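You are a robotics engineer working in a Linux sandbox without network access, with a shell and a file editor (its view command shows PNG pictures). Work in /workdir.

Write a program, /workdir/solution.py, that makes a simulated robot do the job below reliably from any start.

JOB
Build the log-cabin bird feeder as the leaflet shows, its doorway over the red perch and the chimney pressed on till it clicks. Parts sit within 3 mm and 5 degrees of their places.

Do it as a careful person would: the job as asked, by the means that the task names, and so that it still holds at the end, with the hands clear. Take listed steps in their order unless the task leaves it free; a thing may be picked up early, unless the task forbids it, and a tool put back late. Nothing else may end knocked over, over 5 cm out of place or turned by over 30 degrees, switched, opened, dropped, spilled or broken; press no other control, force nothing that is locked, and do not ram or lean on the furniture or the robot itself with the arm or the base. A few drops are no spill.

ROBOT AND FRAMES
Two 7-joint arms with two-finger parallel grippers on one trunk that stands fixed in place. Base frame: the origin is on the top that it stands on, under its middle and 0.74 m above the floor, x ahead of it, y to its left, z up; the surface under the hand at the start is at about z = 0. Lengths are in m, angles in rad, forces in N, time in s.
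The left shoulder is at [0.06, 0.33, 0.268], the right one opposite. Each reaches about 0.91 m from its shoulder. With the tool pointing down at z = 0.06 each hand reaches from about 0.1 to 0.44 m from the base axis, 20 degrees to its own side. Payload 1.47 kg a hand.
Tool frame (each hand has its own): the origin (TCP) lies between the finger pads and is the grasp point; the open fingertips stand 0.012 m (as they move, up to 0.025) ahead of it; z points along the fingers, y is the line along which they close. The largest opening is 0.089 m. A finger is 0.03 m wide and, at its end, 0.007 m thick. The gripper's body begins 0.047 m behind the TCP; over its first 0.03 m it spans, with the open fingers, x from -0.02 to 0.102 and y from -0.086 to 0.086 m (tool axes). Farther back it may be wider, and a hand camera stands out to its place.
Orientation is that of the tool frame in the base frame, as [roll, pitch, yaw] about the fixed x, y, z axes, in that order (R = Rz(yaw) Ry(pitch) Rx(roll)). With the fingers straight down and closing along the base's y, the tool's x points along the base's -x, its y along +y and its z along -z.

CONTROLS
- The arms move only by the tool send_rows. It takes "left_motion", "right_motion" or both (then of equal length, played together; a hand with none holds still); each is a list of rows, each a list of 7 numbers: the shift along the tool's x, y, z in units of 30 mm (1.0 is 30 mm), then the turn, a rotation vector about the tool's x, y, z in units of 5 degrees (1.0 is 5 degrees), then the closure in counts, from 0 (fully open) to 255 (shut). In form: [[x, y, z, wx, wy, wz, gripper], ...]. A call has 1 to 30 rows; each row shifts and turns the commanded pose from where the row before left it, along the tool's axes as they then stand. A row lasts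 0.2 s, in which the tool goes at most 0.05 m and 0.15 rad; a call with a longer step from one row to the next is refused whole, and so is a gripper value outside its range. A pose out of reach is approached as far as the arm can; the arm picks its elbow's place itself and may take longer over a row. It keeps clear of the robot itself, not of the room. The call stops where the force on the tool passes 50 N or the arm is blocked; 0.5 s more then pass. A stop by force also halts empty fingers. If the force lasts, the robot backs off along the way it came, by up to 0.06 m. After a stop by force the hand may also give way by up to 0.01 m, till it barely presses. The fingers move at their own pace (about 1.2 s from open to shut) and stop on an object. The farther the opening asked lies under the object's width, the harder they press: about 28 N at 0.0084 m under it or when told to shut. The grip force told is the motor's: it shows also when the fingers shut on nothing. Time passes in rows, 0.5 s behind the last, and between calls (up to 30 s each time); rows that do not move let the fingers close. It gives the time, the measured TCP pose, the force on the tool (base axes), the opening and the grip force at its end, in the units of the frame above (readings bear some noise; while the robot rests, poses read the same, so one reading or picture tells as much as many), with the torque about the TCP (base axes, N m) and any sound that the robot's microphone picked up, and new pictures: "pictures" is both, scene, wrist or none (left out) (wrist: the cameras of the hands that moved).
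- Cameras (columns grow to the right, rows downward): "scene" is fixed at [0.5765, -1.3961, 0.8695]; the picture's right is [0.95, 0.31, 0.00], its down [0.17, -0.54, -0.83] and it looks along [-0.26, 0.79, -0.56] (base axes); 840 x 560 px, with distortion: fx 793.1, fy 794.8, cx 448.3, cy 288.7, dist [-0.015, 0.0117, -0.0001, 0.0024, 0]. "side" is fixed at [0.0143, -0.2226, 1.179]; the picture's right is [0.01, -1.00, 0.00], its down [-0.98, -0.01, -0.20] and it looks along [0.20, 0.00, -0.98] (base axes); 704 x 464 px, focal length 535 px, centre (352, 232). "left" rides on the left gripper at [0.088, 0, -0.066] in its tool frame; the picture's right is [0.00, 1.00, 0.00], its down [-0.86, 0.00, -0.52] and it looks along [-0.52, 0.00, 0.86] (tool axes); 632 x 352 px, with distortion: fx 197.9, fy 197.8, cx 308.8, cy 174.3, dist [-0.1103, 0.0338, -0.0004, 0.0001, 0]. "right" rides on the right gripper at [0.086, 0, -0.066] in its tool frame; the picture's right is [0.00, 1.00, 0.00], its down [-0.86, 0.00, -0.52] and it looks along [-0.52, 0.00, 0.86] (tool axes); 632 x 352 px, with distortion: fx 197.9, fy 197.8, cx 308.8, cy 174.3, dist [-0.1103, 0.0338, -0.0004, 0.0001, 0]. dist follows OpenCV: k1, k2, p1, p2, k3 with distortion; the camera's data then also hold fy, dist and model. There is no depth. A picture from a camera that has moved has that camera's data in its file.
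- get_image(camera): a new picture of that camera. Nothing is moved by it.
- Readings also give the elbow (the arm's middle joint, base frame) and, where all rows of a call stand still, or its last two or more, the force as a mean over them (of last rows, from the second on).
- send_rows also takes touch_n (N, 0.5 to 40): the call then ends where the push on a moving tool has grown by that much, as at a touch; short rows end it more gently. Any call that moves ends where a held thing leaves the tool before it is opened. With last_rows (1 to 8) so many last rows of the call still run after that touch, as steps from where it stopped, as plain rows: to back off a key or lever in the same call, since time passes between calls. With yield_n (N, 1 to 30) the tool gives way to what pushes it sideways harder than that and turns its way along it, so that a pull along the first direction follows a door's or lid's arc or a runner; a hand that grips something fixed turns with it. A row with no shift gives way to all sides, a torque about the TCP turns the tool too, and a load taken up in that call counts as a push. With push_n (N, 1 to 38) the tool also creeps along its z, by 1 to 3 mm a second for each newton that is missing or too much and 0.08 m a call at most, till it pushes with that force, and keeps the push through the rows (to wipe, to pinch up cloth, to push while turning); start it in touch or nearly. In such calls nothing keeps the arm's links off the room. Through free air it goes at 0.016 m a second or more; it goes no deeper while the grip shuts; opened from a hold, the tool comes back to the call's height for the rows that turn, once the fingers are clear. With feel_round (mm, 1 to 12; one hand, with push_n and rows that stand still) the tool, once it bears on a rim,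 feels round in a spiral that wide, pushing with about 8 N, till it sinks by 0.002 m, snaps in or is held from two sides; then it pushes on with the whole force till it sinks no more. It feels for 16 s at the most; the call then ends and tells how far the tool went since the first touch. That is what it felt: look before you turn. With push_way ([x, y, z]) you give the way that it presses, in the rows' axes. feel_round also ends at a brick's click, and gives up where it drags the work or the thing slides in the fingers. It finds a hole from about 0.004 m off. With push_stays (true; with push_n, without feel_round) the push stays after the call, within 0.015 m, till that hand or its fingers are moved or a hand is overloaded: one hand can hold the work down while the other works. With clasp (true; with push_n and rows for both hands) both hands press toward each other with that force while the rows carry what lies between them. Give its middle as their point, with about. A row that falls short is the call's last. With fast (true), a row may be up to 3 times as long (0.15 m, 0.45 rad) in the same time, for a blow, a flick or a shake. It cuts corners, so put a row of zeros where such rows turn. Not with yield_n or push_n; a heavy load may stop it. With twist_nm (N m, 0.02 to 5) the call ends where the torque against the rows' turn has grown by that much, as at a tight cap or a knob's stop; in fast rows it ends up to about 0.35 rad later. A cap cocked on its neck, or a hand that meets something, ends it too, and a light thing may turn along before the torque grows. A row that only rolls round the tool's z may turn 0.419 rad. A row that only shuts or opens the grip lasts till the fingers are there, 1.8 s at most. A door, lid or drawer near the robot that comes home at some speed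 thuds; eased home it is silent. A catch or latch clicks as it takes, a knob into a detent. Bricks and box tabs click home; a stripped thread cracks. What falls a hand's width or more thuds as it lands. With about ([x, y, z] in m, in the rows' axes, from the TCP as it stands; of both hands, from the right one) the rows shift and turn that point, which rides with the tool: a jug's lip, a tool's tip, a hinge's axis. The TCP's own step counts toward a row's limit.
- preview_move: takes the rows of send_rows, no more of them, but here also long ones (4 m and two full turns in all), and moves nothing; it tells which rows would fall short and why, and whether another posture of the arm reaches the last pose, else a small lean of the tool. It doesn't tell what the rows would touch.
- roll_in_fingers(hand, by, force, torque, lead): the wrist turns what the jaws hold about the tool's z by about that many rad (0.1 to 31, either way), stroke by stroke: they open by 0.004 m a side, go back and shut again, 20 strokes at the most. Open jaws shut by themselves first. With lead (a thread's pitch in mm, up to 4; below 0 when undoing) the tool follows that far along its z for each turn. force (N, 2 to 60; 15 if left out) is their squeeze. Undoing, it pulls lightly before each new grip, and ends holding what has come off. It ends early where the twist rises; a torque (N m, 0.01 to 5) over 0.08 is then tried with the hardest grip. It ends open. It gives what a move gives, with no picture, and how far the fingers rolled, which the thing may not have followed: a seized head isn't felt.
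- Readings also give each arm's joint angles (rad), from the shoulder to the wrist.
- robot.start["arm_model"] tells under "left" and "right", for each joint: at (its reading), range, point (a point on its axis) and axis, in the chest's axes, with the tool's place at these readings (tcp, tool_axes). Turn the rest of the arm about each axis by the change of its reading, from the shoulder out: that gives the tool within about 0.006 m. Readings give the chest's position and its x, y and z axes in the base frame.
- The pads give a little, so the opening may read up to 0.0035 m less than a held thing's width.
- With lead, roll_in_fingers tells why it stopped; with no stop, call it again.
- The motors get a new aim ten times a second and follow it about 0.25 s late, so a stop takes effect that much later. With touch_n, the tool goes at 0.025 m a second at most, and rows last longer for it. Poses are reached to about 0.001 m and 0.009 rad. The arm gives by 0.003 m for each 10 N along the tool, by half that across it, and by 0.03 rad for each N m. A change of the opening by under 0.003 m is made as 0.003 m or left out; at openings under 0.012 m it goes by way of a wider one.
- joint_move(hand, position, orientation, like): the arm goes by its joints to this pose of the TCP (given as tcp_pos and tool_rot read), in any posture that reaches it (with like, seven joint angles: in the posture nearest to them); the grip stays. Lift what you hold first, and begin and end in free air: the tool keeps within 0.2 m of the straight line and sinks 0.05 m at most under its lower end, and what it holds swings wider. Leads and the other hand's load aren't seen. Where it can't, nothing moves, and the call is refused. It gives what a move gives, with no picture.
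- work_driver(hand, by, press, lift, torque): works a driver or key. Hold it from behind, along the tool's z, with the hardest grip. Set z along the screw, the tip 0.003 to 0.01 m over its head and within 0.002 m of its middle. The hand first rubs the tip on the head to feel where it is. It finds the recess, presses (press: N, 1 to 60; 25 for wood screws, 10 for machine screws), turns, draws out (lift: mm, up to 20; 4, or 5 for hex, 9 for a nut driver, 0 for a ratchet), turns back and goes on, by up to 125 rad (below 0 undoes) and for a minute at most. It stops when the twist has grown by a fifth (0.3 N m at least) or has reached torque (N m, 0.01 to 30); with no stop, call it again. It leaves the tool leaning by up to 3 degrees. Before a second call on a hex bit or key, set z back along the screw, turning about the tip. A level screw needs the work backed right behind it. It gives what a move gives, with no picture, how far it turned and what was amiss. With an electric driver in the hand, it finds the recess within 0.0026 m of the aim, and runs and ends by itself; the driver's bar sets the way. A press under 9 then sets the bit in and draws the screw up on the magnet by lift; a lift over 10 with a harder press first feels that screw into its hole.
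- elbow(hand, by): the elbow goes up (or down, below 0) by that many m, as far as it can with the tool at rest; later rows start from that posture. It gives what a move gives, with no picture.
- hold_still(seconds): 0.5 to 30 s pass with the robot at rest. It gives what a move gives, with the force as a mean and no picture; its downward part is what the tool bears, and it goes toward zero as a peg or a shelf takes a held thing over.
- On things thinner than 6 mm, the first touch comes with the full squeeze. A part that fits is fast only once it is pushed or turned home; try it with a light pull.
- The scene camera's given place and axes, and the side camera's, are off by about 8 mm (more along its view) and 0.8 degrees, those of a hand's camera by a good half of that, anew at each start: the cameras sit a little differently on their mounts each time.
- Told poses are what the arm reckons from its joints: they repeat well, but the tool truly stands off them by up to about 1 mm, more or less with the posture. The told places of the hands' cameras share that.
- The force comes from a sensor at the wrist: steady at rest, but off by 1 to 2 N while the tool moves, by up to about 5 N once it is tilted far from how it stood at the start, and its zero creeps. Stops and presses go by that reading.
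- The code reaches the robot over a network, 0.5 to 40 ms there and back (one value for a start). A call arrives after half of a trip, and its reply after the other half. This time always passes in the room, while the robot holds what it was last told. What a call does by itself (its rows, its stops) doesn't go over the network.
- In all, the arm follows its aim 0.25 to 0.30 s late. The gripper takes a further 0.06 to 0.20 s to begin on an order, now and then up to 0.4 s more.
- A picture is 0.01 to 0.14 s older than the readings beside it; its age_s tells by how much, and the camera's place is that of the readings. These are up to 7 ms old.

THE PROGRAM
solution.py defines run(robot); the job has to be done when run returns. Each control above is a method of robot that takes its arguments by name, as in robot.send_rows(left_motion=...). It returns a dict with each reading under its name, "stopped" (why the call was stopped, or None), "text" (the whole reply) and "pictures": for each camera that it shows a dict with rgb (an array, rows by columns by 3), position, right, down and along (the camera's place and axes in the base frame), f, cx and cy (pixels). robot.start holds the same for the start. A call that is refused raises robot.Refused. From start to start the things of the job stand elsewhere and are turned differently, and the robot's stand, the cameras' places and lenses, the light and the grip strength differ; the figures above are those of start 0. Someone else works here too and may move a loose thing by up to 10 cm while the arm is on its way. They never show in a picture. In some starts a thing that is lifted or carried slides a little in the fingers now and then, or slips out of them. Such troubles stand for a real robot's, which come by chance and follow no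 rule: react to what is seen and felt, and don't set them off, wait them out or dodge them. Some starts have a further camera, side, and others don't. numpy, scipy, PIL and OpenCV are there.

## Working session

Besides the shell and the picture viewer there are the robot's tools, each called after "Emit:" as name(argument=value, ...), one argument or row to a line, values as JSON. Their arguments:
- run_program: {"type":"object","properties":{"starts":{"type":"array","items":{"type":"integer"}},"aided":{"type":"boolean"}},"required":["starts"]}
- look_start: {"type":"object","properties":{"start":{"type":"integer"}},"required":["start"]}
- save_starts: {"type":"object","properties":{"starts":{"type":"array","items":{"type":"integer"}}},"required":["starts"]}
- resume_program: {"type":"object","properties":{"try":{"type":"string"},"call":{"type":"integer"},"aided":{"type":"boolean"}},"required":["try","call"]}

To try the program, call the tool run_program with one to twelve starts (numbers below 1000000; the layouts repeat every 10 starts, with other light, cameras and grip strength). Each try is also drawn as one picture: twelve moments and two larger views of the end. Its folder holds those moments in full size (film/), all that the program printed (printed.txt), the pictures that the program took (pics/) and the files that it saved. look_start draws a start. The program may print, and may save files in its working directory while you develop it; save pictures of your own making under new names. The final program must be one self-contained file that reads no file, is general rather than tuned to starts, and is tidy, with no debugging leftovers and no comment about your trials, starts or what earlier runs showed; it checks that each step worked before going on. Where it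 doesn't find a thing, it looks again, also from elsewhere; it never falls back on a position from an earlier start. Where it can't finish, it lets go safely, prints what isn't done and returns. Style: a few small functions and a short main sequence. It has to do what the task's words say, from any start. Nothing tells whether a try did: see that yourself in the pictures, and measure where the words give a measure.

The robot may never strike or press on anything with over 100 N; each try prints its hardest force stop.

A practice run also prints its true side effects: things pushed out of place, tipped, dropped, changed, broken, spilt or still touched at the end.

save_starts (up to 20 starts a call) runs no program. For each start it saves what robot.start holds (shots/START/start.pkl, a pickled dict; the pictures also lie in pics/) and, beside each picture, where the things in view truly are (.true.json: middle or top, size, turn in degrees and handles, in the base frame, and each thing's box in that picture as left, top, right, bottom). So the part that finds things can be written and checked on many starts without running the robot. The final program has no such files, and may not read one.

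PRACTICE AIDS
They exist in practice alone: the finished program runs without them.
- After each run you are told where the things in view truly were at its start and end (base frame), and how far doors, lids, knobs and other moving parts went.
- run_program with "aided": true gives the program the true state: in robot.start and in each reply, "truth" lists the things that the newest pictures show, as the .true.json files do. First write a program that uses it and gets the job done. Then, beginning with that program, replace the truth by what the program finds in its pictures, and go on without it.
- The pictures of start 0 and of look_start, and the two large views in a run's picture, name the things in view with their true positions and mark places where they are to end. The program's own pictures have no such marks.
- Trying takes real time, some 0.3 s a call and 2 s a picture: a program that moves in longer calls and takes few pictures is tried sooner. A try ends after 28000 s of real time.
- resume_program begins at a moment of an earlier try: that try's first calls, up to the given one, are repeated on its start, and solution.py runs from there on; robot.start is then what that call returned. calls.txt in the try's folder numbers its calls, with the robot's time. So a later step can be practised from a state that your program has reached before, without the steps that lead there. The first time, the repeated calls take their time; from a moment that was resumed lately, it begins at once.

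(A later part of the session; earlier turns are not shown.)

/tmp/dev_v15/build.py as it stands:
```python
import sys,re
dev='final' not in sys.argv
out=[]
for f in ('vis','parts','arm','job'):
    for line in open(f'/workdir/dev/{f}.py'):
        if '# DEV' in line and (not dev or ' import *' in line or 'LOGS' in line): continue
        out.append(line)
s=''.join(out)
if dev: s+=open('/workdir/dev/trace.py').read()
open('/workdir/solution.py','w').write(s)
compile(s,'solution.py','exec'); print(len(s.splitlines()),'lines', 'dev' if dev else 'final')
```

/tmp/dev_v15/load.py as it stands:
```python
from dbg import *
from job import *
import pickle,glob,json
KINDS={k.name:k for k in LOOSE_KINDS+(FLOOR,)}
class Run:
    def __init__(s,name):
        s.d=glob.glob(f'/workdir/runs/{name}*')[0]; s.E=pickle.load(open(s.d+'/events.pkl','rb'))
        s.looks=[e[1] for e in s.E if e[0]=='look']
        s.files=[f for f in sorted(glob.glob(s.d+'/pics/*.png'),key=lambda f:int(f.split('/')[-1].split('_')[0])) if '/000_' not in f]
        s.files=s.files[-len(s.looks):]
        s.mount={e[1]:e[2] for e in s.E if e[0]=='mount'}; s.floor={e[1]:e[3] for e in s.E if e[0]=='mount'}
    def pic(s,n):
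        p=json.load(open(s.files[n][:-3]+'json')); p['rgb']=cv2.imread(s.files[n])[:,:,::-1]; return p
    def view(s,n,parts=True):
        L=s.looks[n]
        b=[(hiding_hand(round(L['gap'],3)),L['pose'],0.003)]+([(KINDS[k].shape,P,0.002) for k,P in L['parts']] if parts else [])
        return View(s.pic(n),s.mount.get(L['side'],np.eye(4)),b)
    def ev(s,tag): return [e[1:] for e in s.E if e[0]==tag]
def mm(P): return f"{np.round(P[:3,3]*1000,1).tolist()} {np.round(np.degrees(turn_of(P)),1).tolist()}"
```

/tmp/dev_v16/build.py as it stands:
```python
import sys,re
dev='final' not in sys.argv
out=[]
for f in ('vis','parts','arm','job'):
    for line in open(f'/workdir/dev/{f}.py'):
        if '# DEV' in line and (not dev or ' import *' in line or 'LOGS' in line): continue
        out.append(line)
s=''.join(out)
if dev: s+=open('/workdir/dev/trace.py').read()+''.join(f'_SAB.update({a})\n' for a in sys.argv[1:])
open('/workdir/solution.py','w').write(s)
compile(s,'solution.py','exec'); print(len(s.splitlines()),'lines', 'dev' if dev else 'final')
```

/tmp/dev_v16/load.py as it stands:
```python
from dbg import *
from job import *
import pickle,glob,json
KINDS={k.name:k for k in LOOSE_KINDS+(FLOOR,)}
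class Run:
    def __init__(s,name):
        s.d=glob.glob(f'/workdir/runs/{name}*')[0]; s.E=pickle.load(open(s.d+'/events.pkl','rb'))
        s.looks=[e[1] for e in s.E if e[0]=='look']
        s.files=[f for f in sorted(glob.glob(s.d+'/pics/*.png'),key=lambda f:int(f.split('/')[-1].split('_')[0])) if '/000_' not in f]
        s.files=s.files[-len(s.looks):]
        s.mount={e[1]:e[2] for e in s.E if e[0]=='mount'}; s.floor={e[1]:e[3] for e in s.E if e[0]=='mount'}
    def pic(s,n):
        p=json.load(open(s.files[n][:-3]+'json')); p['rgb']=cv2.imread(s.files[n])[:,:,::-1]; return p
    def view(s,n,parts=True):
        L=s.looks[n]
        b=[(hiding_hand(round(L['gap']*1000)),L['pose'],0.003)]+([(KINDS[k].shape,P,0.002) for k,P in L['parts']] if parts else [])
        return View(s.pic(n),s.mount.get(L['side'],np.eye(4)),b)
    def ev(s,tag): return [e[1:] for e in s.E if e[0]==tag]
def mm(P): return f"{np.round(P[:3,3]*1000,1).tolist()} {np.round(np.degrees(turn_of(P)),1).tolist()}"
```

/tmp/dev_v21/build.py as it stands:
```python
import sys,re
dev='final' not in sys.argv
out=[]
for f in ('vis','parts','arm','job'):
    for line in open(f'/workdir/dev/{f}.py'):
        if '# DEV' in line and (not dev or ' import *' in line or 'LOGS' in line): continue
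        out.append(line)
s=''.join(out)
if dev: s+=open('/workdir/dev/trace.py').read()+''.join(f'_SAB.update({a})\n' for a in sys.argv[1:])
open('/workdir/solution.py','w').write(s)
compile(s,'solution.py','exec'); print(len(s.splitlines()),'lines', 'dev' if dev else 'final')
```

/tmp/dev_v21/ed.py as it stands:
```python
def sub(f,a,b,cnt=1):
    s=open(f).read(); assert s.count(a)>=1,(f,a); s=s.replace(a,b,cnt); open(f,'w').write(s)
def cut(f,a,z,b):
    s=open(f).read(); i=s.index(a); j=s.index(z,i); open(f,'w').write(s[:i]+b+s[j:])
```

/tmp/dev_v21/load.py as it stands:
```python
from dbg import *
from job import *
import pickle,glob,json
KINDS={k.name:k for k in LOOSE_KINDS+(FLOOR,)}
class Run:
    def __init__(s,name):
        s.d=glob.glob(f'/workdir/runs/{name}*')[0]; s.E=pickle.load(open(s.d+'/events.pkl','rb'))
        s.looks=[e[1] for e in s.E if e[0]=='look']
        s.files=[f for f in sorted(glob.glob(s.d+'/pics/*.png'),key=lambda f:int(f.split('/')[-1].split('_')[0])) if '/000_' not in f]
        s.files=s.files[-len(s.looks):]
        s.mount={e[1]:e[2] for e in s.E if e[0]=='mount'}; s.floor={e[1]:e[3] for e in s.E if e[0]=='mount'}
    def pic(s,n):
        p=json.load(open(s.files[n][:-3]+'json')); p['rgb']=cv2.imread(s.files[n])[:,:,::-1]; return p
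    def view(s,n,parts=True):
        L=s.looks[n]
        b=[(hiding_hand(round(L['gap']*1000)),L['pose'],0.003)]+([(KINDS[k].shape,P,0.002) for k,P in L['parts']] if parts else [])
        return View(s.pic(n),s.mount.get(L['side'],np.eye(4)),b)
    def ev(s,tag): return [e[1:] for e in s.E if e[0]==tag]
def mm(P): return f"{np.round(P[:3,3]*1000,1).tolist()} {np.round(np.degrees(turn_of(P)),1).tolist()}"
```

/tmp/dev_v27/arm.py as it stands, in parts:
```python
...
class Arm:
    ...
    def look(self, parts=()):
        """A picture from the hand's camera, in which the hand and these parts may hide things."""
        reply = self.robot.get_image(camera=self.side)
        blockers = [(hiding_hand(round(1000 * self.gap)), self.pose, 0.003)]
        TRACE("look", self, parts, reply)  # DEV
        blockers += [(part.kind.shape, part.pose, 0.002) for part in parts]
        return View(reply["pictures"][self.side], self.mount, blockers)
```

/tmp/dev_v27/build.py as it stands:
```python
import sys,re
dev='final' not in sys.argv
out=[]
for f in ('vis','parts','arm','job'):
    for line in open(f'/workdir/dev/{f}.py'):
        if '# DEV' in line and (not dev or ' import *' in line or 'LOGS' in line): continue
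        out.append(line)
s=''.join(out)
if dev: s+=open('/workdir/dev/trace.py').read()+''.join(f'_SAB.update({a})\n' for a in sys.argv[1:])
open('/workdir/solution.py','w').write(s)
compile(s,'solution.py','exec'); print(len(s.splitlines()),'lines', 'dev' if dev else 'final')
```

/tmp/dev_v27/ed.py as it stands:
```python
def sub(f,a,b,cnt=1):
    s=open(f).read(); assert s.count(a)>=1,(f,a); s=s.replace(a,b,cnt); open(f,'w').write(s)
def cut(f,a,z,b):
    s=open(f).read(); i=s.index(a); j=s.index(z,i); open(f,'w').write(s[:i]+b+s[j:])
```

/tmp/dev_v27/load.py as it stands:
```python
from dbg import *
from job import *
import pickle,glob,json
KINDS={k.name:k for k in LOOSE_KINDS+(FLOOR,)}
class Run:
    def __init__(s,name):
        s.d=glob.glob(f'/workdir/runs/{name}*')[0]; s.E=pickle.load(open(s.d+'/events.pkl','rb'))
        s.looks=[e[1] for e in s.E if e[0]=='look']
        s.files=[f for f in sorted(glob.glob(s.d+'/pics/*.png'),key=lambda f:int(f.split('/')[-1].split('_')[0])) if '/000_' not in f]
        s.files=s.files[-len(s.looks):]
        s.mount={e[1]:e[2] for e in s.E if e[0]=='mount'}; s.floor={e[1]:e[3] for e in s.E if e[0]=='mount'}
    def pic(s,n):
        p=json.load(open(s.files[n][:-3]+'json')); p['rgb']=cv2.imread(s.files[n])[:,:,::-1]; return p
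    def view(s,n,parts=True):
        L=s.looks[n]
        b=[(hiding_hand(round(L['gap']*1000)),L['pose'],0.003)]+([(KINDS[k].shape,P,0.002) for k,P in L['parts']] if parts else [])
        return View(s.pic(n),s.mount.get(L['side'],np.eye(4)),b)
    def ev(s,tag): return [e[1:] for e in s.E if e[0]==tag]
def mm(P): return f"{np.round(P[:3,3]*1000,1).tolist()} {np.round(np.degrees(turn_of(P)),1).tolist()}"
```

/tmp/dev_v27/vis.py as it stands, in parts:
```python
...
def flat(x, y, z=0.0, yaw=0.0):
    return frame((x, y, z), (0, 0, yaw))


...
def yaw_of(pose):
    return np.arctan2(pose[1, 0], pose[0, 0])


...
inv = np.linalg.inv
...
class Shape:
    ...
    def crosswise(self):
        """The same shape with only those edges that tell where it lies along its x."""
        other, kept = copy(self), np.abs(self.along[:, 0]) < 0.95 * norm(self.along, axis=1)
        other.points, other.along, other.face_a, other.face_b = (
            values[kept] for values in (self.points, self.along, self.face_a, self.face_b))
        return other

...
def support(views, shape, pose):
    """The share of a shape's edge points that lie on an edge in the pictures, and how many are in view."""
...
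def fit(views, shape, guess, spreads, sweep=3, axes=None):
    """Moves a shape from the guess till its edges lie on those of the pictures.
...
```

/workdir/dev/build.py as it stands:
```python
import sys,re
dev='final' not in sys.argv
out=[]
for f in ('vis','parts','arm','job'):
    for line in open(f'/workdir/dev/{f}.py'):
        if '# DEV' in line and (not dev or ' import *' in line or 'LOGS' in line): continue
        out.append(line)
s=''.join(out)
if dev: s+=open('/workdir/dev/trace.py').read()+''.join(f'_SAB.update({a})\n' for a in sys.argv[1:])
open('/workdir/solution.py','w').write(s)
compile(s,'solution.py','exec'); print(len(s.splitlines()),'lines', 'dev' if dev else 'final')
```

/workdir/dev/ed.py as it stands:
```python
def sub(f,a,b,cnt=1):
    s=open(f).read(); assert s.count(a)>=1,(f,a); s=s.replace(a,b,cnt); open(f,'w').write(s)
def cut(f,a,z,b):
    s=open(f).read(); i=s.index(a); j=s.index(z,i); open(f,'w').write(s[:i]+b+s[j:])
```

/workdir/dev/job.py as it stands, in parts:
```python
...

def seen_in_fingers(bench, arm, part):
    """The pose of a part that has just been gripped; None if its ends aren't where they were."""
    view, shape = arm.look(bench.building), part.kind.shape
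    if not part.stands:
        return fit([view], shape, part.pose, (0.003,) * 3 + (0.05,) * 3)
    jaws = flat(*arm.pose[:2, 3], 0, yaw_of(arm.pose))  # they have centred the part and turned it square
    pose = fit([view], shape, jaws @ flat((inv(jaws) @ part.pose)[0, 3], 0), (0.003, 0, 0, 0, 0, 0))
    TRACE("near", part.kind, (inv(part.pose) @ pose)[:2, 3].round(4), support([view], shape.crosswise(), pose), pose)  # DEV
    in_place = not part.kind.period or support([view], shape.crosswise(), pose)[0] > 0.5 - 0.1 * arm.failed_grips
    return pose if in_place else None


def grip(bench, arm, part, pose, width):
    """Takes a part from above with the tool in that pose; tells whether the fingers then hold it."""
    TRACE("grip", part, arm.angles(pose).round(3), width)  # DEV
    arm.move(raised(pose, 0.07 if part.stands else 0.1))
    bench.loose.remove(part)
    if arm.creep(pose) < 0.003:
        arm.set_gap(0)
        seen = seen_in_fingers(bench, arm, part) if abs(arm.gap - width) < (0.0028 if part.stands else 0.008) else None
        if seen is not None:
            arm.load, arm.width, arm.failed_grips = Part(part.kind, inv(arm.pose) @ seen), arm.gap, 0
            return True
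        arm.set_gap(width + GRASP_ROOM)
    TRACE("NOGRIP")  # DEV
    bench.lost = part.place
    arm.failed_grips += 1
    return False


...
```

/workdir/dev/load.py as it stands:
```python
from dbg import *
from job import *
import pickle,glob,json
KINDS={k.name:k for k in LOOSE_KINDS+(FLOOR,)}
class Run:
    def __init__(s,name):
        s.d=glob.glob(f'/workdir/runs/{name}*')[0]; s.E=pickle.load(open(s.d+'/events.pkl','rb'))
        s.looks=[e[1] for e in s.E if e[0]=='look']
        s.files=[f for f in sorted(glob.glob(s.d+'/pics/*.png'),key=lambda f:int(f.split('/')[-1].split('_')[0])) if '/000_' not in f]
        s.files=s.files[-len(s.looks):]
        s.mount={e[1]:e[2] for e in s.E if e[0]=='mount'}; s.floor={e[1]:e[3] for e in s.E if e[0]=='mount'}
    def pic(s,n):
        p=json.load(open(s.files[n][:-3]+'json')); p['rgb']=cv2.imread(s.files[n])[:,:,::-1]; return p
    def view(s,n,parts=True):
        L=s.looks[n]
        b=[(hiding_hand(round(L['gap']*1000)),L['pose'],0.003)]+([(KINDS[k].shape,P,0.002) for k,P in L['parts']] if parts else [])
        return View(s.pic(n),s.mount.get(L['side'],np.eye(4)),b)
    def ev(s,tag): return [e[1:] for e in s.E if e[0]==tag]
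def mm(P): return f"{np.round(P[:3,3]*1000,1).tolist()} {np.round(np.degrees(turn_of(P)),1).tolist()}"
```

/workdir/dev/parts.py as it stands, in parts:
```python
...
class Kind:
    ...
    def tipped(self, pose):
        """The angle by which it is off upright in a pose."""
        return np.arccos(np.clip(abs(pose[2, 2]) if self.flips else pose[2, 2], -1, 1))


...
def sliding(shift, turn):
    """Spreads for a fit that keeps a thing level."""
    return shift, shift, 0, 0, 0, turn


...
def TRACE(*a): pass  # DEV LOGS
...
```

View /workdir/runs/031_start32/film.png

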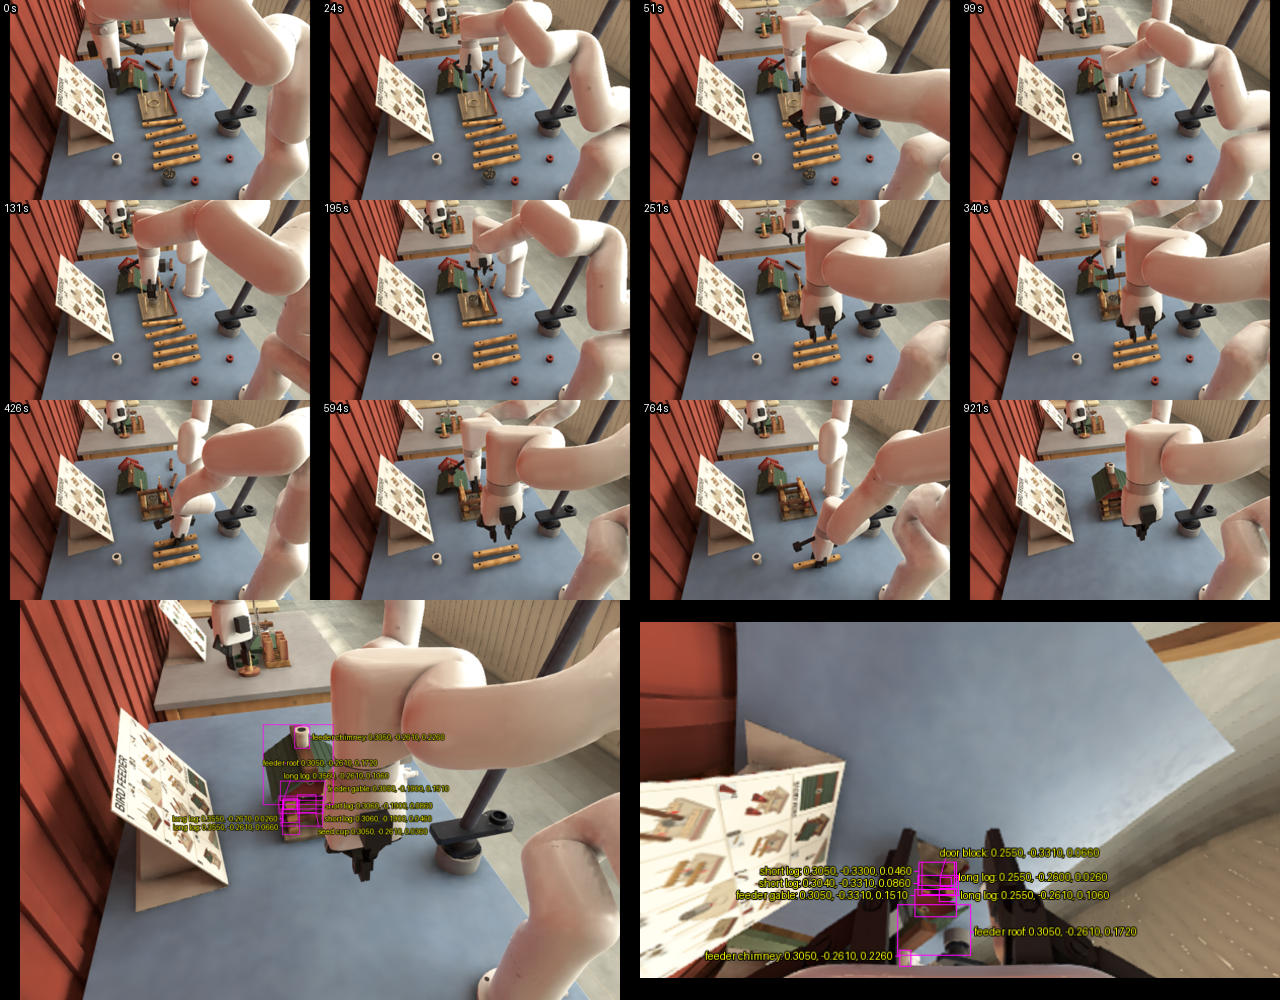

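```bash
cd /workdir; for s in 32 9 30 31; do echo == $s; grep -E -A2 "^ near (long|short|gable|roof)" runs/031_start$s/log.txt | grep -E "near|NOGRIP" | sed -E 's/\] \[[-0-9., ]*\] \[[-0-9., ]*\]$/]/' | tr '\n' ';' | sed 's/near //g; s/ log//g'; echo; done; grep -B4 NOGRIP runs/031_start9/log.txt | cut -c1-200;  grep -B4 NOGRIP runs/031_start30/log.txt | cut -c1-200
```

```text
== 32
 long [0.0003 0.0003] [0.4565 46]; NOGRIP ; long [-0.0004 -0.    ] [0.5000 46]; long [-0.0004 -0.0002] [0.5217 46]; short [0.0003 0.0003] [0.5000 80]; NOGRIP ; short [0.0006 0.0002] [0.6250 80]; short [0.0003 0.0002] [0.5875 80]; long [-0.0005  0.    ] [0.4600 50]; NOGRIP ; long [0.0001 0.0006] [0.6200 50]; short [0.0004 0.0003] [0.4750 80]; NOGRIP ; short [0.0007 0.0006] [0.5000 80]; short [-0.0008 -0.0009] [0.3875 80]; NOGRIP ; short [ 0.0005 -0.0003] [0.4125 80]; long [-0.0003 -0.0002] [0.4600 50]; NOGRIP ; long [ 0.0007 -0.0004] [0.5400 50]; long [-0.0006  0.    ] [0.5800 50]; gable [ 0.0001 -0.0004] [0.8871 62]; gable [-0.0005  0.    ] [0.5410 61]; roof [ 0.0007 -0.001 ] [0.7500 84];
== 9
 long [ 0.0004 -0.0001] [0.8696 46]; long [-0.0003  0.0005] [0.7826 46]; long [ 0.0002 -0.0001] [0.7826 46]; short [ 0.0008 -0.0006] [0.8250 80]; short [0.0005 0.0005] [0.8000 80]; long [-0.001  -0.0003] [0.9500 40]; short [ 0.0005 -0.0009] [0.8125 80]; short [0.0008 0.0002] [0.8750 80]; long [-0.0012  0.0001] [0.9333 30]; long [-0.0003 -0.0004] [0.8372 43]; gable [-0.0004 -0.0002] [0.2000 50]; NOGRIP ; gable [-0.0003 -0.    ] [0.4800 50]; gable [-0.0013 -0.0001] [0.6000 50]; roof [ 0.0004 -0.    ] [0.6190 84];
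== 30
 long [-0.0002  0.0004] [0.7391 46]; long [0.0004 0.0002] [0.8478 46]; short [0.001  0.0002] [0.8875 80]; short [ 0.0006 -0.0011] [0.9500 80]; long [-0.     -0.0001] [0.6800 50]; short [ 0.0003 -0.0004] [0.9500 80]; short [0.0002 0.0009] [0.8875 80]; long [-0.0003 -0.0008] [0.6000 50]; long [-0.0005 -0.0005] [0.7600 50]; gable [-0.0004 -0.0004] [0.7619 63]; gable [-0.0008  0.0002] [0.5692 65]; roof [ 0.0004 -0.0003] [0.7349 83];
== 31
 long [-0.0008 -0.0006] [0.8696 46]; long [ 0.0003 -0.0002] [0.8261 46]; short [ 0.0001 -0.0001] [0.6625 80]; short [-0.0008 -0.0004] [0.8250 80]; long [-0.0002 -0.    ] [1.0000 50]; short [0.0002 0.0003] [0.7875 80]; short [-0.      0.0003] [0.7125 80]; long [-0.0004 -0.0005] [0.8600 50]; long [0.0007 0.0004] [0.8400 50]; gable [-0.0006  0.0006] [0.8710 62]; gable [-0.0001 -0.0008] [0.5246 61]; roof [0.0007 0.0002] [0.7143 84]; roof [0.0001 0.0004] [0.8571 84];
  528.1 r n1  p[0.4518, -0.7085, 0.066, 0.162, 0.002, -0.0016] F[-0.4, -0.3, 0.1] T[-0.01, -0.07, 0.03] gap 0.0201 28.3  
  look#94 right
 near gable [-0.0004 -0.0002] [0.2000 50] [451.3, -708.6, 0.0] [0.0, 0.0, 9.3]
  529.4 r n1  p[0.4518, -0.7085, 0.0659, 0.16, 0.002, -0.0016] F[-0.4, -0.3, 0.1] T[0.04, -0.07, 0.01] gap 0.032 0.1  
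 NOGRIP 
  109.1 l n3  p[0.2912, -0.1036, 0.1009, 0.082, 0.298, -0.0016] F[0.2, 0.2, 0.1] T[-0.01, 0.03, -0.01] gap 0.0357 0.1   off [0.8, -0.5, 0.4] [-0.1, -0.1, -0.0]
  112.5 l n14 {'touch_n': 4} p[0.2907, -0.104, 0.0306, 0.08, 0.298, -0.0036] F[0.3, -0.1, 0.2] T[0.03, 0.04, 0.0] gap 0.0357 0.0   off [0.2, -0.1, 0.5] [-0.2, -0.1, 0.1]
  113.9 l n1  p[0.2904, -0.104, 0.0303, 0.082, 0.302, -0.0016] F[0.2, -0.1, 0.3] T[0.03, 0.03, 0.01] gap 0.0 23.5  
  115.2 l n1  p[0.2904, -0.104, 0.0303, 0.082, 0.302, -0.0016] F[0.5, -0.1, 0.3] T[0.03, 0.08, 0.02] gap 0.0361 0.2  
 NOGRIP 
```

```bash
cd /workdir/dev; cat > n1.py <<'E'
import sys,collections
from load import *
from multiprocessing import Pool
def one(name):
    r=Run(name); out=[]
    for e in r.E:
        if e[0]!='near': continue
        kind=KINDS[e[2][0]]
        if not kind.period: continue
        pose=e[2][-1]
        if abs(pose[2,3])>0.003 or kind.tipped(pose)>0.05: continue
        v=r.view(e[1]); T=r.looks[e[1]]['pose']; jaws=flat(*T[:2,3],0,yaw_of(T)); sh=kind.shape; cw=sh.crosswise()
        row=[]
        for d in (0,-0.015,0.015,-0.04,0.04,-0.07,0.07):
            g=jaws@flat((inv(jaws)@pose)[0,3]+d,0)
            a=fit([v],sh,g,(0.003,0,0,0,0,0)); b=fit([v],sh,g,sliding(0.003,0.03))
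            row.append((support([v],cw,a)[0],support([v],cw,b)[0],(inv(g)@b)[1,3]*1000,np.degrees(yaw_of(inv(g)@b))))
        out.append((name,kind.name,row))
    return out
if __name__=='__main__':
    names=[n.split('/')[-1] for a in sys.argv[1:] for n in sorted(glob.glob(f'/workdir/runs/{a}*'))]
    R=sum(Pool(4).map(one,names),[]); pickle.dump(R,open('/tmp/n1.pkl','wb'))
    for k in ('long log','short log','gable','roof'):
        A=np.array([r[2] for r in R if r[1]==k])
        for j,nm in enumerate(('frozen','free')):
            print(k,nm,len(A),'true lowest',np.sort(A[:,0,j])[:6].round(2),'median',np.median(A[:,0,j]).round(2),'| shifted highest',np.sort(A[:,1:,j].ravel())[-6:].round(2),'p90',np.percentile(A[:,1:,j],90).round(2))
        print('   y',np.sort(np.abs(A[:,0,2]))[-4:].round(1),'yaw',np.sort(np.abs(A[:,0,3]))[-4:].round(1))
E
nproc; time python3 n1.py 031 028_start5 028_start7 027 2>&1 | tail -20
```

```text
2
long log frozen 45 true lowest [0.46 0.46 0.46 0.5  0.52 0.54] median 0.91 | shifted highest [0.18 0.21 0.22 0.24 0.24 0.32] p90 0.12
long log free 45 true lowest [0.68 0.74 0.74 0.76 0.76 0.78] median 0.91 | shifted highest [0.21 0.23 0.24 0.24 0.26 0.28] p90 0.12
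   y [0.7 0.7 0.7 0.8] yaw [0.2 0.3 0.3 0.3]
short log frozen 35 true lowest [0.39 0.41 0.48 0.5  0.5  0.59] median 0.81 | shifted highest [0.38 0.38 0.41 0.42 0.44 0.49] p90 0.3
short log free 35 true lowest [0.52 0.57 0.69 0.7  0.74 0.75] median 0.92 | shifted highest [0.39 0.41 0.41 0.42 0.47 0.48] p90 0.31
   y [0.7 0.8 0.9 1. ] yaw [0.3 0.3 0.3 0.7]
gable frozen 20 true lowest [0.2  0.48 0.52 0.54 0.57 0.64] median 0.79 | shifted highest [0.39 0.39 0.4  0.42 0.48 0.5 ] p90 0.33
gable free 20 true lowest [0.75 0.75 0.77 0.81 0.82 0.92] median 0.97 | shifted highest [0.69 0.7  0.72 0.72 0.72 0.73] p90 0.55
   y [0.5 0.6 0.6 0.7] yaw [0.4 0.5 0.5 0.6]
roof frozen 9 true lowest [0.58 0.62 0.62 0.71 0.73 0.75] median 0.73 | shifted highest [0.14 0.14 0.16 0.19 0.26 0.27] p90 0.14
roof free 9 true lowest [0.6  0.62 0.64 0.76 0.78 0.8 ] median 0.78 | shifted highest [0.16 0.16 0.16 0.2  0.27 0.27] p90 0.16
   y [0.3 0.8 1.  1. ] yaw [0.1 0.1 0.1 0.2]
real	0m23.377s
user	0m43.086s
sys	0m0.265s
```

```bash
cd /workdir/dev; python3 - <<'E'
from ed import *
cut('job.py','def seen_in_fingers','def grip(','''def squared(arm, pose):
    """A standing part's pose once the jaws have centred it and turned it square."""
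    jaws = flat(*arm.pose[:2, 3], 0, yaw_of(arm.pose))
    return jaws @ flat((inv(jaws) @ pose)[0, 3], 0)


def seen_in_fingers(bench, arm, part):
    """The pose of a part that has just been gripped; None if its ends aren't where they were."""
    view, shape = arm.look(bench.building), part.kind.shape
    if not part.stands:
        return fit([view], shape, part.pose, (0.003,) * 3 + (0.05,) * 3)
    pose = fit([view], shape, squared(arm, part.pose), sliding(0.003, 0.03))
    TRACE("near", part.kind, (inv(part.pose) @ pose)[:2, 3].round(4), support([view], shape.crosswise(), pose), pose)  # DEV
    if part.kind.period and support([view], shape.crosswise(), pose)[0] < 0.5 - 0.1 * arm.failed_grips:
        return None
    return squared(arm, pose)


''')
E
cd ..; for s in 30 31 32; do echo == $s; grep -B2 -A1 "SLID" runs/031_start$s/log.txt | grep -E "wide|hold" | sed -E 's/\] \[[-0-9., ]*\] \[[-0-9., ]*\]$/]/' | cut -c1-120; done; grep -B8 -A3 "DROPPED" runs/031_start31/log.txt | cut -c1-220
```

```text
== 30
 wide seed cup [-2.1, -0.3, 1.1]
 hold seed cup [-0.5, -0.1, 0.1] [-0.0, 0.3, 0.0] [0.6200 50]
 wide door block [-0.3, -0.3, 5.0]
 hold door block [0.8, 0.1, -0.3] [-0.0, 0.0, -0.0] [0.2600 50]
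== 31
 wide gable [5.4, -0.5, -7.6]
 hold gable [-0.1, -0.6, -0.1] [-0.0, 0.1, -0.3] [0.6290 62]
 wide gable [-5.7, 0.6, 3.4]
 hold gable [-0.1, 0.4, -0.0] [0.0, 0.0, 0.1] [0.6230 61]
 wide roof [-0.1, -0.6, -5.1]
 hold roof [-0.5, 1.0, -0.4] [1.2, -0.2, 0.2] [0.5742 256]
== 32
 wide seed cup [-1.7, -0.1, -0.6]
 hold seed cup [-0.6, -0.2, -0.0] [0.1, 0.1, -0.0] [0.7600 50]
 wide gable [0.3, -0.6, -1.4]
 hold gable [0.1, -0.4, -0.1] [-0.1, 0.1, -0.3] [0.7903 62]
  seen [roof(386,-500,0,92)] n=2
 grip roof(386,-500,0,92) [ 0.386 -0.5    0.089 -1.53   0.    -0.   ] 0.0320
  514.9 r n2  p[0.3862, -0.4996, 0.1591, -1.526, 0.0, -0.0036] F[0.1, -0.3, 0.3] T[0.01, 0.02, -0.01] gap 0.0439 0.1   off [0.1, 0.2, -0.1] [-0.2, 0.0, -0.2]
  518.5 r n15 {'touch_n': 4} p[0.3862, -0.4997, 0.0881, -1.536, -0.001, -0.0036] F[-0.2, -0.3, 0.5] T[0.01, -0.04, 0.0] gap 0.0439 0.0   off [0.2, 0.2, 0.9] [-0.2, -0.1, 0.4]
  519.9 r n1  p[0.3862, -0.4995, 0.0885, -1.534, 0.0, -0.0016] F[-1.5, 0.1, 2.5] T[0.23, 0.17, 0.0] gap 0.032 27.8  
  look#100 right
 near roof [0.0007 0.0002] [0.7143 84] [386.2, -498.8, 0.0] [0.0, 0.0, -87.9]
  521.5 r n6  p[0.3867, -0.4995, 0.2522, -1.534, 0.004, 0.0036] F[-0.1, 0.0, 0.9] T[-0.03, -0.01, -0.01] gap 0.0 22.5 stopped in row 5 (right hand): the held thing left the tool; the commanded pose is now the measured on
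 DROPPED 
  522.9 r n1  p[0.3866, -0.4994, 0.2518, -1.534, 0.002, 0.0016] F[-0.2, -0.1, 0.6] T[-0.02, -0.01, -0.01] gap 0.04 0.1  
  526.3 r n14  p[0.3405, -0.5174, 0.2491, -2.777, -0.001, -0.0036] F[-0.1, -0.2, 0.4] T[0.0, 0.0, -0.01] gap 0.04 0.1   off [-0.5, -0.3, 0.9] [-0.2, -0.1, -0.1]
  look#101 right
```

```bash
cd /workdir; for s in 30 31 32; do echo == $s; awk '/^step/{if(f)printf "%s",b; b=$0"\n"; f=0; next} /wide|hold|SLID|seated|nudge|check/{b=b $0"\n"} /SLID/{f=1} END{if(f)printf "%s",b}' runs/031_start$s/log.txt | sed -E 's/(hold .*\] \[0\.[0-9]+ [0-9]+\]) .*/\1/; s/, /,/g' | cut -c1-120; done
```

```text
== 30
step seed cup [0.0,0.0,16.0] [0.0,0.0,0.0]
 wide seed cup [-2.1,-0.3,1.1] [-0.0,0.6,0.1] [0.9149 47]
 hold seed cup [-0.5,-0.1,0.1] [-0.0,0.3,0.0] [0.6200 50]
 SLID 
 wide seed cup [0.0,0.2,0.1] [-0.0,0.1,0.1] [0.8367 49]
 hold seed cup [0.0,0.2,0.0] [-0.0,0.1,0.0] [0.8163 49]
 wide seed cup [0.4,-0.1,-0.0] [0.0,-0.1,0.1] [0.8750 48]
 hold seed cup [0.4,-0.1,-0.0] [0.0,-0.0,0.0] [0.8776 49]
 seated [0.6,-0.2,0.9] [0.1,-0.1,-0.0]
 check seed cup [1.9,-0.9,0.0] [0.0,0.0,-0.0] [0.7143 56]
step door block [-50.0,70.0,56.0] [0.0,0.0,0.0]
 wide door block [-0.3,-0.3,5.0] [-0.1,2.6,0.0] [0.9800 50]
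 hold door block [0.8,0.1,-0.3] [-0.0,0.0,-0.0] [0.2600 50]
 SLID 
 wide door block [0.3,0.0,-0.0] [-0.0,0.1,0.0] [0.9800 50]
 hold door block [0.3,0.0,-0.1] [0.0,0.0,0.0] [0.9800 50]
 wide door block [-0.6,-0.1,-0.1] [0.0,0.2,-0.0] [0.9600 50]
 hold door block [-0.3,-0.1,0.0] [0.0,0.1,-0.0] [0.9400 50]
 seated [0.1,0.3,-1.1] [-0.0,-0.2,-0.0]
 check door block [1.1,-0.6,0.0] [0.0,0.0,0.0] [0.9167 36]
== 31
step gable [0.0,-70.0,116.0] [0.0,0.0,0.0]
 wide gable [5.4,-0.5,-7.6] [-0.1,-1.5,-0.4] [0.8333 60]
 hold gable [-0.1,-0.6,-0.1] [-0.0,0.1,-0.3] [0.6290 62]
 SLID 
 wide gable [-5.7,0.6,3.4] [0.1,1.6,0.1] [0.9672 61]
 hold gable [-0.1,0.4,-0.0] [0.0,0.0,0.1] [0.6230 61]
 SLID 
 wide gable [-0.4,-0.2,0.1] [0.0,-0.1,0.0] [0.9833 60]
 hold gable [-0.4,-0.2,0.0] [0.0,-0.0,0.0] [0.9833 60]
 seated [0.1,0.2,-1.0] [0.2,0.1,-0.0]
 check gable [1.2,0.3,0.0] [0.0,0.0,0.2] [0.9823 113]
step roof [0.0,0.0,126.0] [0.0,0.0,90.0]
 wide roof [-0.1,-0.8,-0.3] [-0.4,-0.1,0.0] [0.8510 255]
 hold roof [-0.1,-0.8,-0.2] [-0.4,-0.1,0.0] [0.8543 254]
 wide roof [0.1,0.2,-0.1] [-0.1,-0.0,-0.1] [0.8824 255]
 hold roof [0.1,0.2,-0.0] [-0.1,-0.0,-0.1] [0.8824 255]
 wide roof [-0.1,-0.6,-5.1] [0.2,-0.1,-0.1] [0.8708 271]
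 hold roof [-0.5,1.0,-0.4] [1.2,-0.2,0.2] [0.5742 256]
 SLID 
 seated [-0.3,0.1,-1.1] [0.1,0.1,0.0]
 check roof [-0.0,0.4,0.0] [0.0,0.0,0.1] [0.8864 317]
== 32
step seed cup [0.0,0.0,16.0] [0.0,0.0,0.0]
 wide seed cup [-0.6,-0.3,0.9] [0.1,0.6,-0.0] [0.8511 47]
 hold seed cup [-0.1,-0.3,-0.3] [0.0,-0.9,-0.0] [0.7234 47]
 wide seed cup [-0.8,-0.2,-1.0] [0.2,-0.1,-0.0] [0.8980 49]
 hold seed cup [0.4,-0.3,-0.3] [0.0,-0.4,-0.0] [0.7500 48]
 wide seed cup [-1.7,-0.1,-0.6] [0.2,0.6,-0.0] [0.9216 51]
 hold seed cup [-0.6,-0.2,-0.0] [0.1,0.1,-0.0] [0.7600 50]
 SLID 
 seated [0.2,-0.8,-0.7] [-0.1,-0.0,0.1]
 check seed cup [-0.2,-0.0,0.0] [0.0,0.0,0.0] [0.5714 56]
step gable [0.0,-70.0,116.0] [0.0,0.0,0.0]
 wide gable [0.3,-0.6,-1.4] [-0.3,-1.5,-0.3] [0.9677 62]
 hold gable [0.1,-0.4,-0.1] [-0.1,0.1,-0.3] [0.7903 62]
 SLID 
 wide gable [-0.0,0.3,1.3] [-0.1,0.9,0.2] [0.7903 62]
 hold gable [-0.1,0.5,0.2] [-0.0,-0.0,0.0] [0.9683 63]
 wide gable [0.5,-0.4,-0.1] [0.0,-0.1,-0.1] [0.9508 61]
 hold gable [0.5,-0.5,-0.1] [-0.0,-0.1,-0.0] [0.9400 50]
 seated [0.7,-0.3,-0.5] [-0.3,-0.2,-0.1]
 check gable [1.6,-0.0,0.0] [0.0,0.0,-0.1] [0.9735 113]
```

```bash
cd /workdir; cp -r dev /tmp/dev_v31; python3 dev/build.py "p=0.25,kinds=None,most=3"; cat > dev/r.sh <<'E'
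#!/bin/bash
# r.sh RUN : one line per notable event
for d in /workdir/runs/$1*; do echo "== ${d##*/}"; awk '/^step/{s=$2" "$3} /DROPPED|search|found|setdown|miss|firm|stroke|MOVED|OTHER|UNWIND|NOGRIP|rror|nudge|heard/{if(s!=p){print "#" s; p=s} print}' $d/log.txt | sed -E 's/ p\[.*gap [0-9.]+ [0-9.]+//; s/stopped in row.*held thing left.*\[/left [/; s/UNWIND.*/UNWIND/; s/\.[0-9]+([],])/\1/g; s/, /,/g; s/ +/ /g; s/search [a-z ]*\[.*views/search/; s/nudge.*/nudge/' | cut -c1-${W:-90} | tr '\n' ';' | sed 's/#/\n/g'; echo; done
E
chmod +x dev/r.sh
```

```text
1595 lines dev
```

Emit:
run_program(
  starts=[33,34,35,36,37,38],
)

```text
start 33: the program ran to its end; ended at 1863 s after 872 calls; force stops 0; side effects: none; picture: runs/032_start33/film.png
truly, at the start (base frame, m): long log middle [0.295, -0.107, 0.01], turned 8.0 degrees; long log middle [0.302, -0.044, 0.01], turned 2.0 degrees; long log middle [0.292, 0.013, 0.01], turned 3.0 degrees; long log middle [0.296, 0.068, 0.01], turned 0.0 degrees; long log middle [0.261, 0.124, 0.01], turned -5.0 degrees; short log middle [0.162, -0.464, 0.01], turned -74.0 degrees; short log middle [0.234, -0.465, 0.01], turned -87.0 degrees; short log middle [0.155, -0.634, 0.01], turned -108.0 degrees; short log middle [0.239, -0.654, 0.01], turned -95.0 degrees; door block middle [0.192, 0.214, 0.01], turned -71.0 degrees; feeder gable middle [0.365, -0.654, 0.035], turned -86.0 degrees; door block middle [0.274, 0.201, 0.01], turned -81.0 degrees; feeder gable middle [0.402, -0.712, 0.035], turned -98.0 degrees; seed cup middle [0.341, 0.222, 0.02], turned -82.0 degrees; feeder roof middle [0.4, -0.509, 0.047], turned -94.0 degrees; feeder chimney middle [0.505, 0.051, 0.02], turned -166.0 degrees
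truly, at the end (base frame, m): long log middle [0.261, -0.259, 0.026], turned -91.0 degrees; long log middle [0.262, -0.259, 0.106], turned -91.0 degrees; long log middle [0.36, -0.26, 0.106], turned -91.0 degrees; long log middle [0.361, -0.259, 0.026], turned -91.0 degrees; long log middle [0.362, -0.26, 0.066], turned -91.0 degrees; short log middle [0.311, -0.33, 0.086], turned -1.0 degrees; short log middle [0.312, -0.19, 0.046], turned -1.0 degrees; short log middle [0.313, -0.19, 0.086], turned -1.0 degrees; short log middle [0.31, -0.33, 0.046], turned -1.0 degrees; door block middle [0.261, -0.188, 0.066], turned -73.0 degrees; feeder gable middle [0.309, -0.33, 0.151], turned -91.0 degrees; door block middle [0.26, -0.329, 0.066], turned -76.0 degrees; feeder gable middle [0.313, -0.19, 0.151], turned -91.0 degrees; seed cup middle [0.312, -0.259, 0.036], turned 100.0 degrees; feeder roof middle [0.311, -0.26, 0.172], turned -91.0 degrees; feeder chimney middle [0.311, -0.26, 0.226], turned -2.0 degrees
cpu 718 looks 212

start 34: the program ran to its end; ended at 956 s after 618 calls; force stops 0; side effects: none; picture: runs/032_start34/film.png
truly, at the start (base frame, m): long log middle [0.266, -0.114, 0.01], turned 2.0 degrees; long log middle [0.258, -0.047, 0.01], turned -1.0 degrees; long log middle [0.282, 0.005, 0.01], turned 0.0 degrees; long log middle [0.269, 0.054, 0.01], turned 2.0 degrees; long log middle [0.213, 0.109, 0.01], turned -6.0 degrees; short log middle [0.159, -0.477, 0.01], turned -64.0 degrees; short log middle [0.239, -0.488, 0.01], turned -89.0 degrees; short log middle [0.108, -0.665, 0.01], turned -59.0 degrees; short log middle [0.228, -0.673, 0.01], turned -93.0 degrees; door block middle [0.161, 0.186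, 0.01], turned -129.0 degrees; feeder gable middle [0.445, -0.644, 0.035], turned -96.0 degrees; door block middle [0.295, 0.174, 0.01], turned -78.0 degrees; feeder gable middle [0.467, -0.725, 0.035], turned -114.0 degrees; seed cup middle [0.447, 0.109, 0.02], turned -117.0 degrees; feeder roof middle [0.394, -0.5, 0.047], turned -93.0 degrees; feeder chimney middle [0.353, 0.229, 0.02], turned -152.0 degrees
truly, at the end (base frame, m): long log middle [0.257, -0.26, 0.026], turned -90.0 degrees; long log middle [0.357, -0.262, 0.026], turned -91.0 degrees; long log middle [0.356, -0.262, 0.066], turned -90.0 degrees; long log middle [0.256, -0.261, 0.106], turned -90.0 degrees; long log middle [0.357, -0.262, 0.106], turned -91.0 degrees; short log middle [0.307, -0.331, 0.086], turned -1.0 degrees; short log middle [0.307, -0.191, 0.046], turned 0.0 degrees; short log middle [0.308, -0.191, 0.086], turned -1.0 degrees; short log middle [0.306, -0.331, 0.046], turned 0.0 degrees; door block middle [0.257, -0.19, 0.066], turned 134.0 degrees; feeder gable middle [0.308, -0.19, 0.151], turned -90.0 degrees; door block middle [0.256, -0.331, 0.066], turned -90.0 degrees; feeder gable middle [0.307, -0.33, 0.151], turned -90.0 degrees; seed cup middle [0.306, -0.26, 0.036], turned -95.0 degrees; feeder roof middle [0.307, -0.259, 0.172], turned -90.0 degrees; feeder chimney middle [0.307, -0.259, 0.226], turned -167.0 degrees
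cpu 189 looks 144

start 35: the program ran to its end; ended at 1609 s after 762 calls; force stops 0; side effects: none; picture: runs/032_start35/film.png
truly, at the start (base frame, m): long log middle [0.224, -0.106, 0.01], turned -6.0 degrees; long log middle [0.289, -0.045, 0.01], turned 3.0 degrees; long log middle [0.282, 0.005, 0.01], turned 0.0 degrees; long log middle [0.29, 0.062, 0.01], turned -7.0 degrees; long log middle [0.303, 0.124, 0.01], turned 0.0 degrees; short log middle [0.153, -0.446, 0.01], turned -105.0 degrees; short log middle [0.26, -0.468, 0.01], turned -96.0 degrees; short log middle [0.164, -0.663, 0.01], turned -80.0 degrees; short log middle [0.23, -0.666, 0.01], turned -89.0 degrees; door block middle [0.253, 0.224, 0.01], turned -104.0 degrees; feeder gable middle [0.359, -0.659, 0.035], turned -90.0 degrees; door block middle [0.157, 0.087, 0.01], turned -65.0 degrees; feeder gable middle [0.434, -0.726, 0.035], turned -82.0 degrees; seed cup middle [0.333, 0.187, 0.02], turned -89.0 degrees; feeder roof middle [0.415, -0.517, 0.047], turned -89.0 degrees; feeder chimney middle [0.524, 0.131, 0.02], turned 158.0 degrees
truly, at the end (base frame, m): long log middle [0.256, -0.26, 0.026], turned -90.0 degrees; long log middle [0.354, -0.261, 0.026], turned 90.0 degrees; long log middle [0.355, -0.261, 0.106], turned -90.0 degrees; long log middle [0.355, -0.261, 0.066], turned -90.0 degrees; long log middle [0.256, -0.261, 0.106], turned -90.0 degrees; short log middle [0.304, -0.331, 0.086], turned 0.0 degrees; short log middle [0.306, -0.19, 0.046], turned 0.0 degrees; short log middle [0.306, -0.19, 0.086], turned 0.0 degrees; short log middle [0.304, -0.331, 0.046], turned 0.0 degrees; door block middle [0.256, -0.19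, 0.066], turned -103.0 degrees; feeder gable middle [0.305, -0.191, 0.151], turned -90.0 degrees; door block middle [0.255, -0.33, 0.066], turned -64.0 degrees; feeder gable middle [0.304, -0.331, 0.151], turned -90.0 degrees; seed cup middle [0.306, -0.261, 0.036], turned -157.0 degrees; feeder roof middle [0.435, -0.343, 0.103], turned -83.0 degrees; feeder chimney middle [0.524, 0.131, 0.02], turned 158.0 degrees
Not done: no roof was found. Not in place: roof, chimney. The chimney is not pressed home.
cpu 555 looks 200

start 36: the program ran to its end; ended at 1212 s after 660 calls; force stops 0; side effects: none; picture: runs/032_start36/film.png
truly, at the start (base frame, m): long log middle [0.256, -0.108, 0.01], turned 6.0 degrees; long log middle [0.24, -0.046, 0.01], turned 5.0 degrees; long log middle [0.309, 0.015, 0.01], turned 3.0 degrees; long log middle [0.282, 0.06, 0.01], turned 0.0 degrees; long log middle [0.19, 0.12, 0.01], turned -2.0 degrees; short log middle [0.16, -0.472, 0.01], turned -96.0 degrees; short log middle [0.274, -0.473, 0.01], turned -92.0 degrees; short log middle [0.162, -0.661, 0.01], turned -76.0 degrees; short log middle [0.241, -0.704, 0.01], turned -88.0 degrees; door block middle [0.093, 0.069, 0.01], turned -117.0 degrees; feeder gable middle [0.405, -0.653, 0.035], turned -85.0 degrees; door block middle [0.272, 0.182, 0.01], turned -96.0 degrees; feeder gable middle [0.377, -0.715, 0.035], turned -103.0 degrees; seed cup middle [0.34, 0.213, 0.02], turned -76.0 degrees; feeder roof middle [0.41, -0.498, 0.047], turned -90.0 degrees; feeder chimney middle [0.326, 0.12, 0.02], turned 170.0 degrees
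truly, at the end (base frame, m): long log middle [0.255, -0.261, 0.026], turned -90.0 degrees; long log middle [0.356, -0.262, 0.026], turned 90.0 degrees; long log middle [0.356, -0.261, 0.106], turned -90.0 degrees; long log middle [0.256, -0.261, 0.106], turned -90.0 degrees; long log middle [0.356, -0.262, 0.066], turned -90.0 degrees; short log middle [0.306, -0.331, 0.086], turned 0.0 degrees; short log middle [0.305, -0.19, 0.046], turned 0.0 degrees; short log middle [0.305, -0.331, 0.046], turned 180.0 degrees; short log middle [0.306, -0.191, 0.086], turned 0.0 degrees; door block middle [0.256, -0.191, 0.066], turned -162.0 degrees; feeder gable middle [0.306, -0.191, 0.151], turned -90.0 degrees; door block middle [0.255, -0.331, 0.066], turned 92.0 degrees; feeder gable middle [0.306, -0.332, 0.151], turned -90.0 degrees; seed cup middle [0.306, -0.261, 0.036], turned -54.0 degrees; feeder roof middle [0.306, -0.261, 0.172], turned -90.0 degrees; feeder chimney middle [0.306, -0.261, 0.226], turned 166.0 degrees
cpu 371 looks 159

start 37: the program ran to its end; ended at 1037 s after 577 calls; force stops 0; side effects: none; picture: runs/032_start37/film.png
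truly, at the start (base frame, m): long log middle [0.245, -0.107, 0.01], turned 8.0 degrees; long log middle [0.272, -0.043, 0.01], turned 1.0 degrees; long log middle [0.206, 0.006, 0.01], turned -4.0 degrees; long log middle [0.26, 0.061, 0.01], turned 2.0 degrees; long log middle [0.289, 0.121, 0.01], turned 2.0 degrees; short log middle [0.154, -0.435, 0.01], turned -80.0 degrees; short log middle [0.215, -0.488, 0.01], turned -97.0 degrees; short log middle [0.125, -0.606, 0.01], turned -104.0 degrees; short log middle [0.236, -0.666, 0.01], turned -108.0 degrees; door block middle [0.122, 0.065, 0.01], turned -87.0 degrees; feeder gable middle [0.441, -0.658, 0.035], turned -95.0 degrees; door block middle [0.182, 0.209, 0.01], turned -63.0 degrees; feeder gable middle [0.463, -0.71, 0.035], turned -91.0 degrees; seed cup middle [0.338, 0.2, 0.02], turned -76.0 degrees; feeder roof middle [0.387, -0.516, 0.047], turned -92.0 degrees; feeder chimney middle [0.448, 0.134, 0.02], turned -176.0 degrees
truly, at the end (base frame, m): long log middle [0.256, -0.261, 0.026], turned -91.0 degrees; long log middle [0.355, -0.262, 0.066], turned -90.0 degrees; long log middle [0.355, -0.262, 0.026], turned -91.0 degrees; long log middle [0.255, -0.262, 0.106], turned -90.0 degrees; long log middle [0.355, -0.262, 0.106], turned -90.0 degrees; short log middle [0.305, -0.332, 0.086], turned 0.0 degrees; short log middle [0.306, -0.192, 0.086], turned 0.0 degrees; short log middle [0.305, -0.192, 0.046], turned 0.0 degrees; short log middle [0.305, -0.331, 0.046], turned 180.0 degrees; door block middle [0.255, -0.332, 0.066], turned 93.0 degrees; feeder gable middle [0.306, -0.192, 0.151], turned -90.0 degrees; door block middle [0.256, -0.19, 0.066], turned -62.0 degrees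; feeder gable middle [0.305, -0.332, 0.151], turned -90.0 degrees; seed cup middle [0.304, -0.261, 0.036], turned -53.0 degrees; feeder roof middle [0.305, -0.262, 0.172], turned -90.0 degrees; feeder chimney middle [0.305, -0.262, 0.226], turned -176.0 degrees
cpu 261 looks 146

start 38: the program ran to its end; ended at 1042 s after 615 calls; force stops 0; side effects: none; picture: runs/032_start38/film.png
truly, at the start (base frame, m): long log middle [0.308, -0.097, 0.01], turned -2.0 degrees; long log middle [0.292, -0.047, 0.01], turned 3.0 degrees; long log middle [0.268, 0.015, 0.01], turned -1.0 degrees; long log middle [0.28, 0.063, 0.01], turned -1.0 degrees; long log middle [0.333, 0.12, 0.01], turned -6.0 degrees; short log middle [0.162, -0.416, 0.01], turned -103.0 degrees; short log middle [0.238, -0.479, 0.01], turned -84.0 degrees; short log middle [0.096, -0.603, 0.01], turned -122.0 degrees; short log middle [0.2, -0.677, 0.01], turned -84.0 degrees; door block middle [0.164, 0.2, 0.01], turned -110.0 degrees; feeder gable middle [0.418, -0.656, 0.035], turned -95.0 degrees; door block middle [0.263, 0.211, 0.01], turned -82.0 degrees; feeder gable middle [0.41, -0.719, 0.035], turned -79.0 degrees; seed cup middle [0.325, 0.202, 0.02], turned -92.0 degrees; feeder roof middle [0.376, -0.516, 0.047], turned -88.0 degrees; feeder chimney middle [0.493, 0.19, 0.02], turned 171.0 degrees
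truly, at the end (base frame, m): long log middle [0.258, -0.261, 0.026], turned -90.0 degrees; long log middle [0.358, -0.26, 0.026], turned -90.0 degrees; long log middle [0.358, -0.261, 0.066], turned -90.0 degrees; long log middle [0.258, -0.261, 0.106], turned -90.0 degrees; long log middle [0.358, -0.261, 0.106], turned -90.0 degrees; short log middle [0.308, -0.33, 0.086], turned 0.0 degrees; short log middle [0.308, -0.19, 0.046], turned 0.0 degrees; short log middle [0.308, -0.33, 0.046], turned 180.0 degrees; short log middle [0.308, -0.19, 0.086], turned 0.0 degrees; door block middle [0.257, -0.191, 0.066], turned -109.0 degrees; feeder gable middle [0.308, -0.19, 0.151], turned -90.0 degrees; door block middle [0.258, -0.331, 0.066], turned -90.0 degrees; feeder gable middle [0.308, -0.331, 0.151], turned -90.0 degrees; seed cup middle [0.307, -0.261, 0.036], turned -63.0 degrees; feeder roof middle [0.308, -0.261, 0.172], turned -90.0 degrees; feeder chimney middle [0.308, -0.261, 0.226], turned 170.0 degrees
cpu 241 looks 148
```

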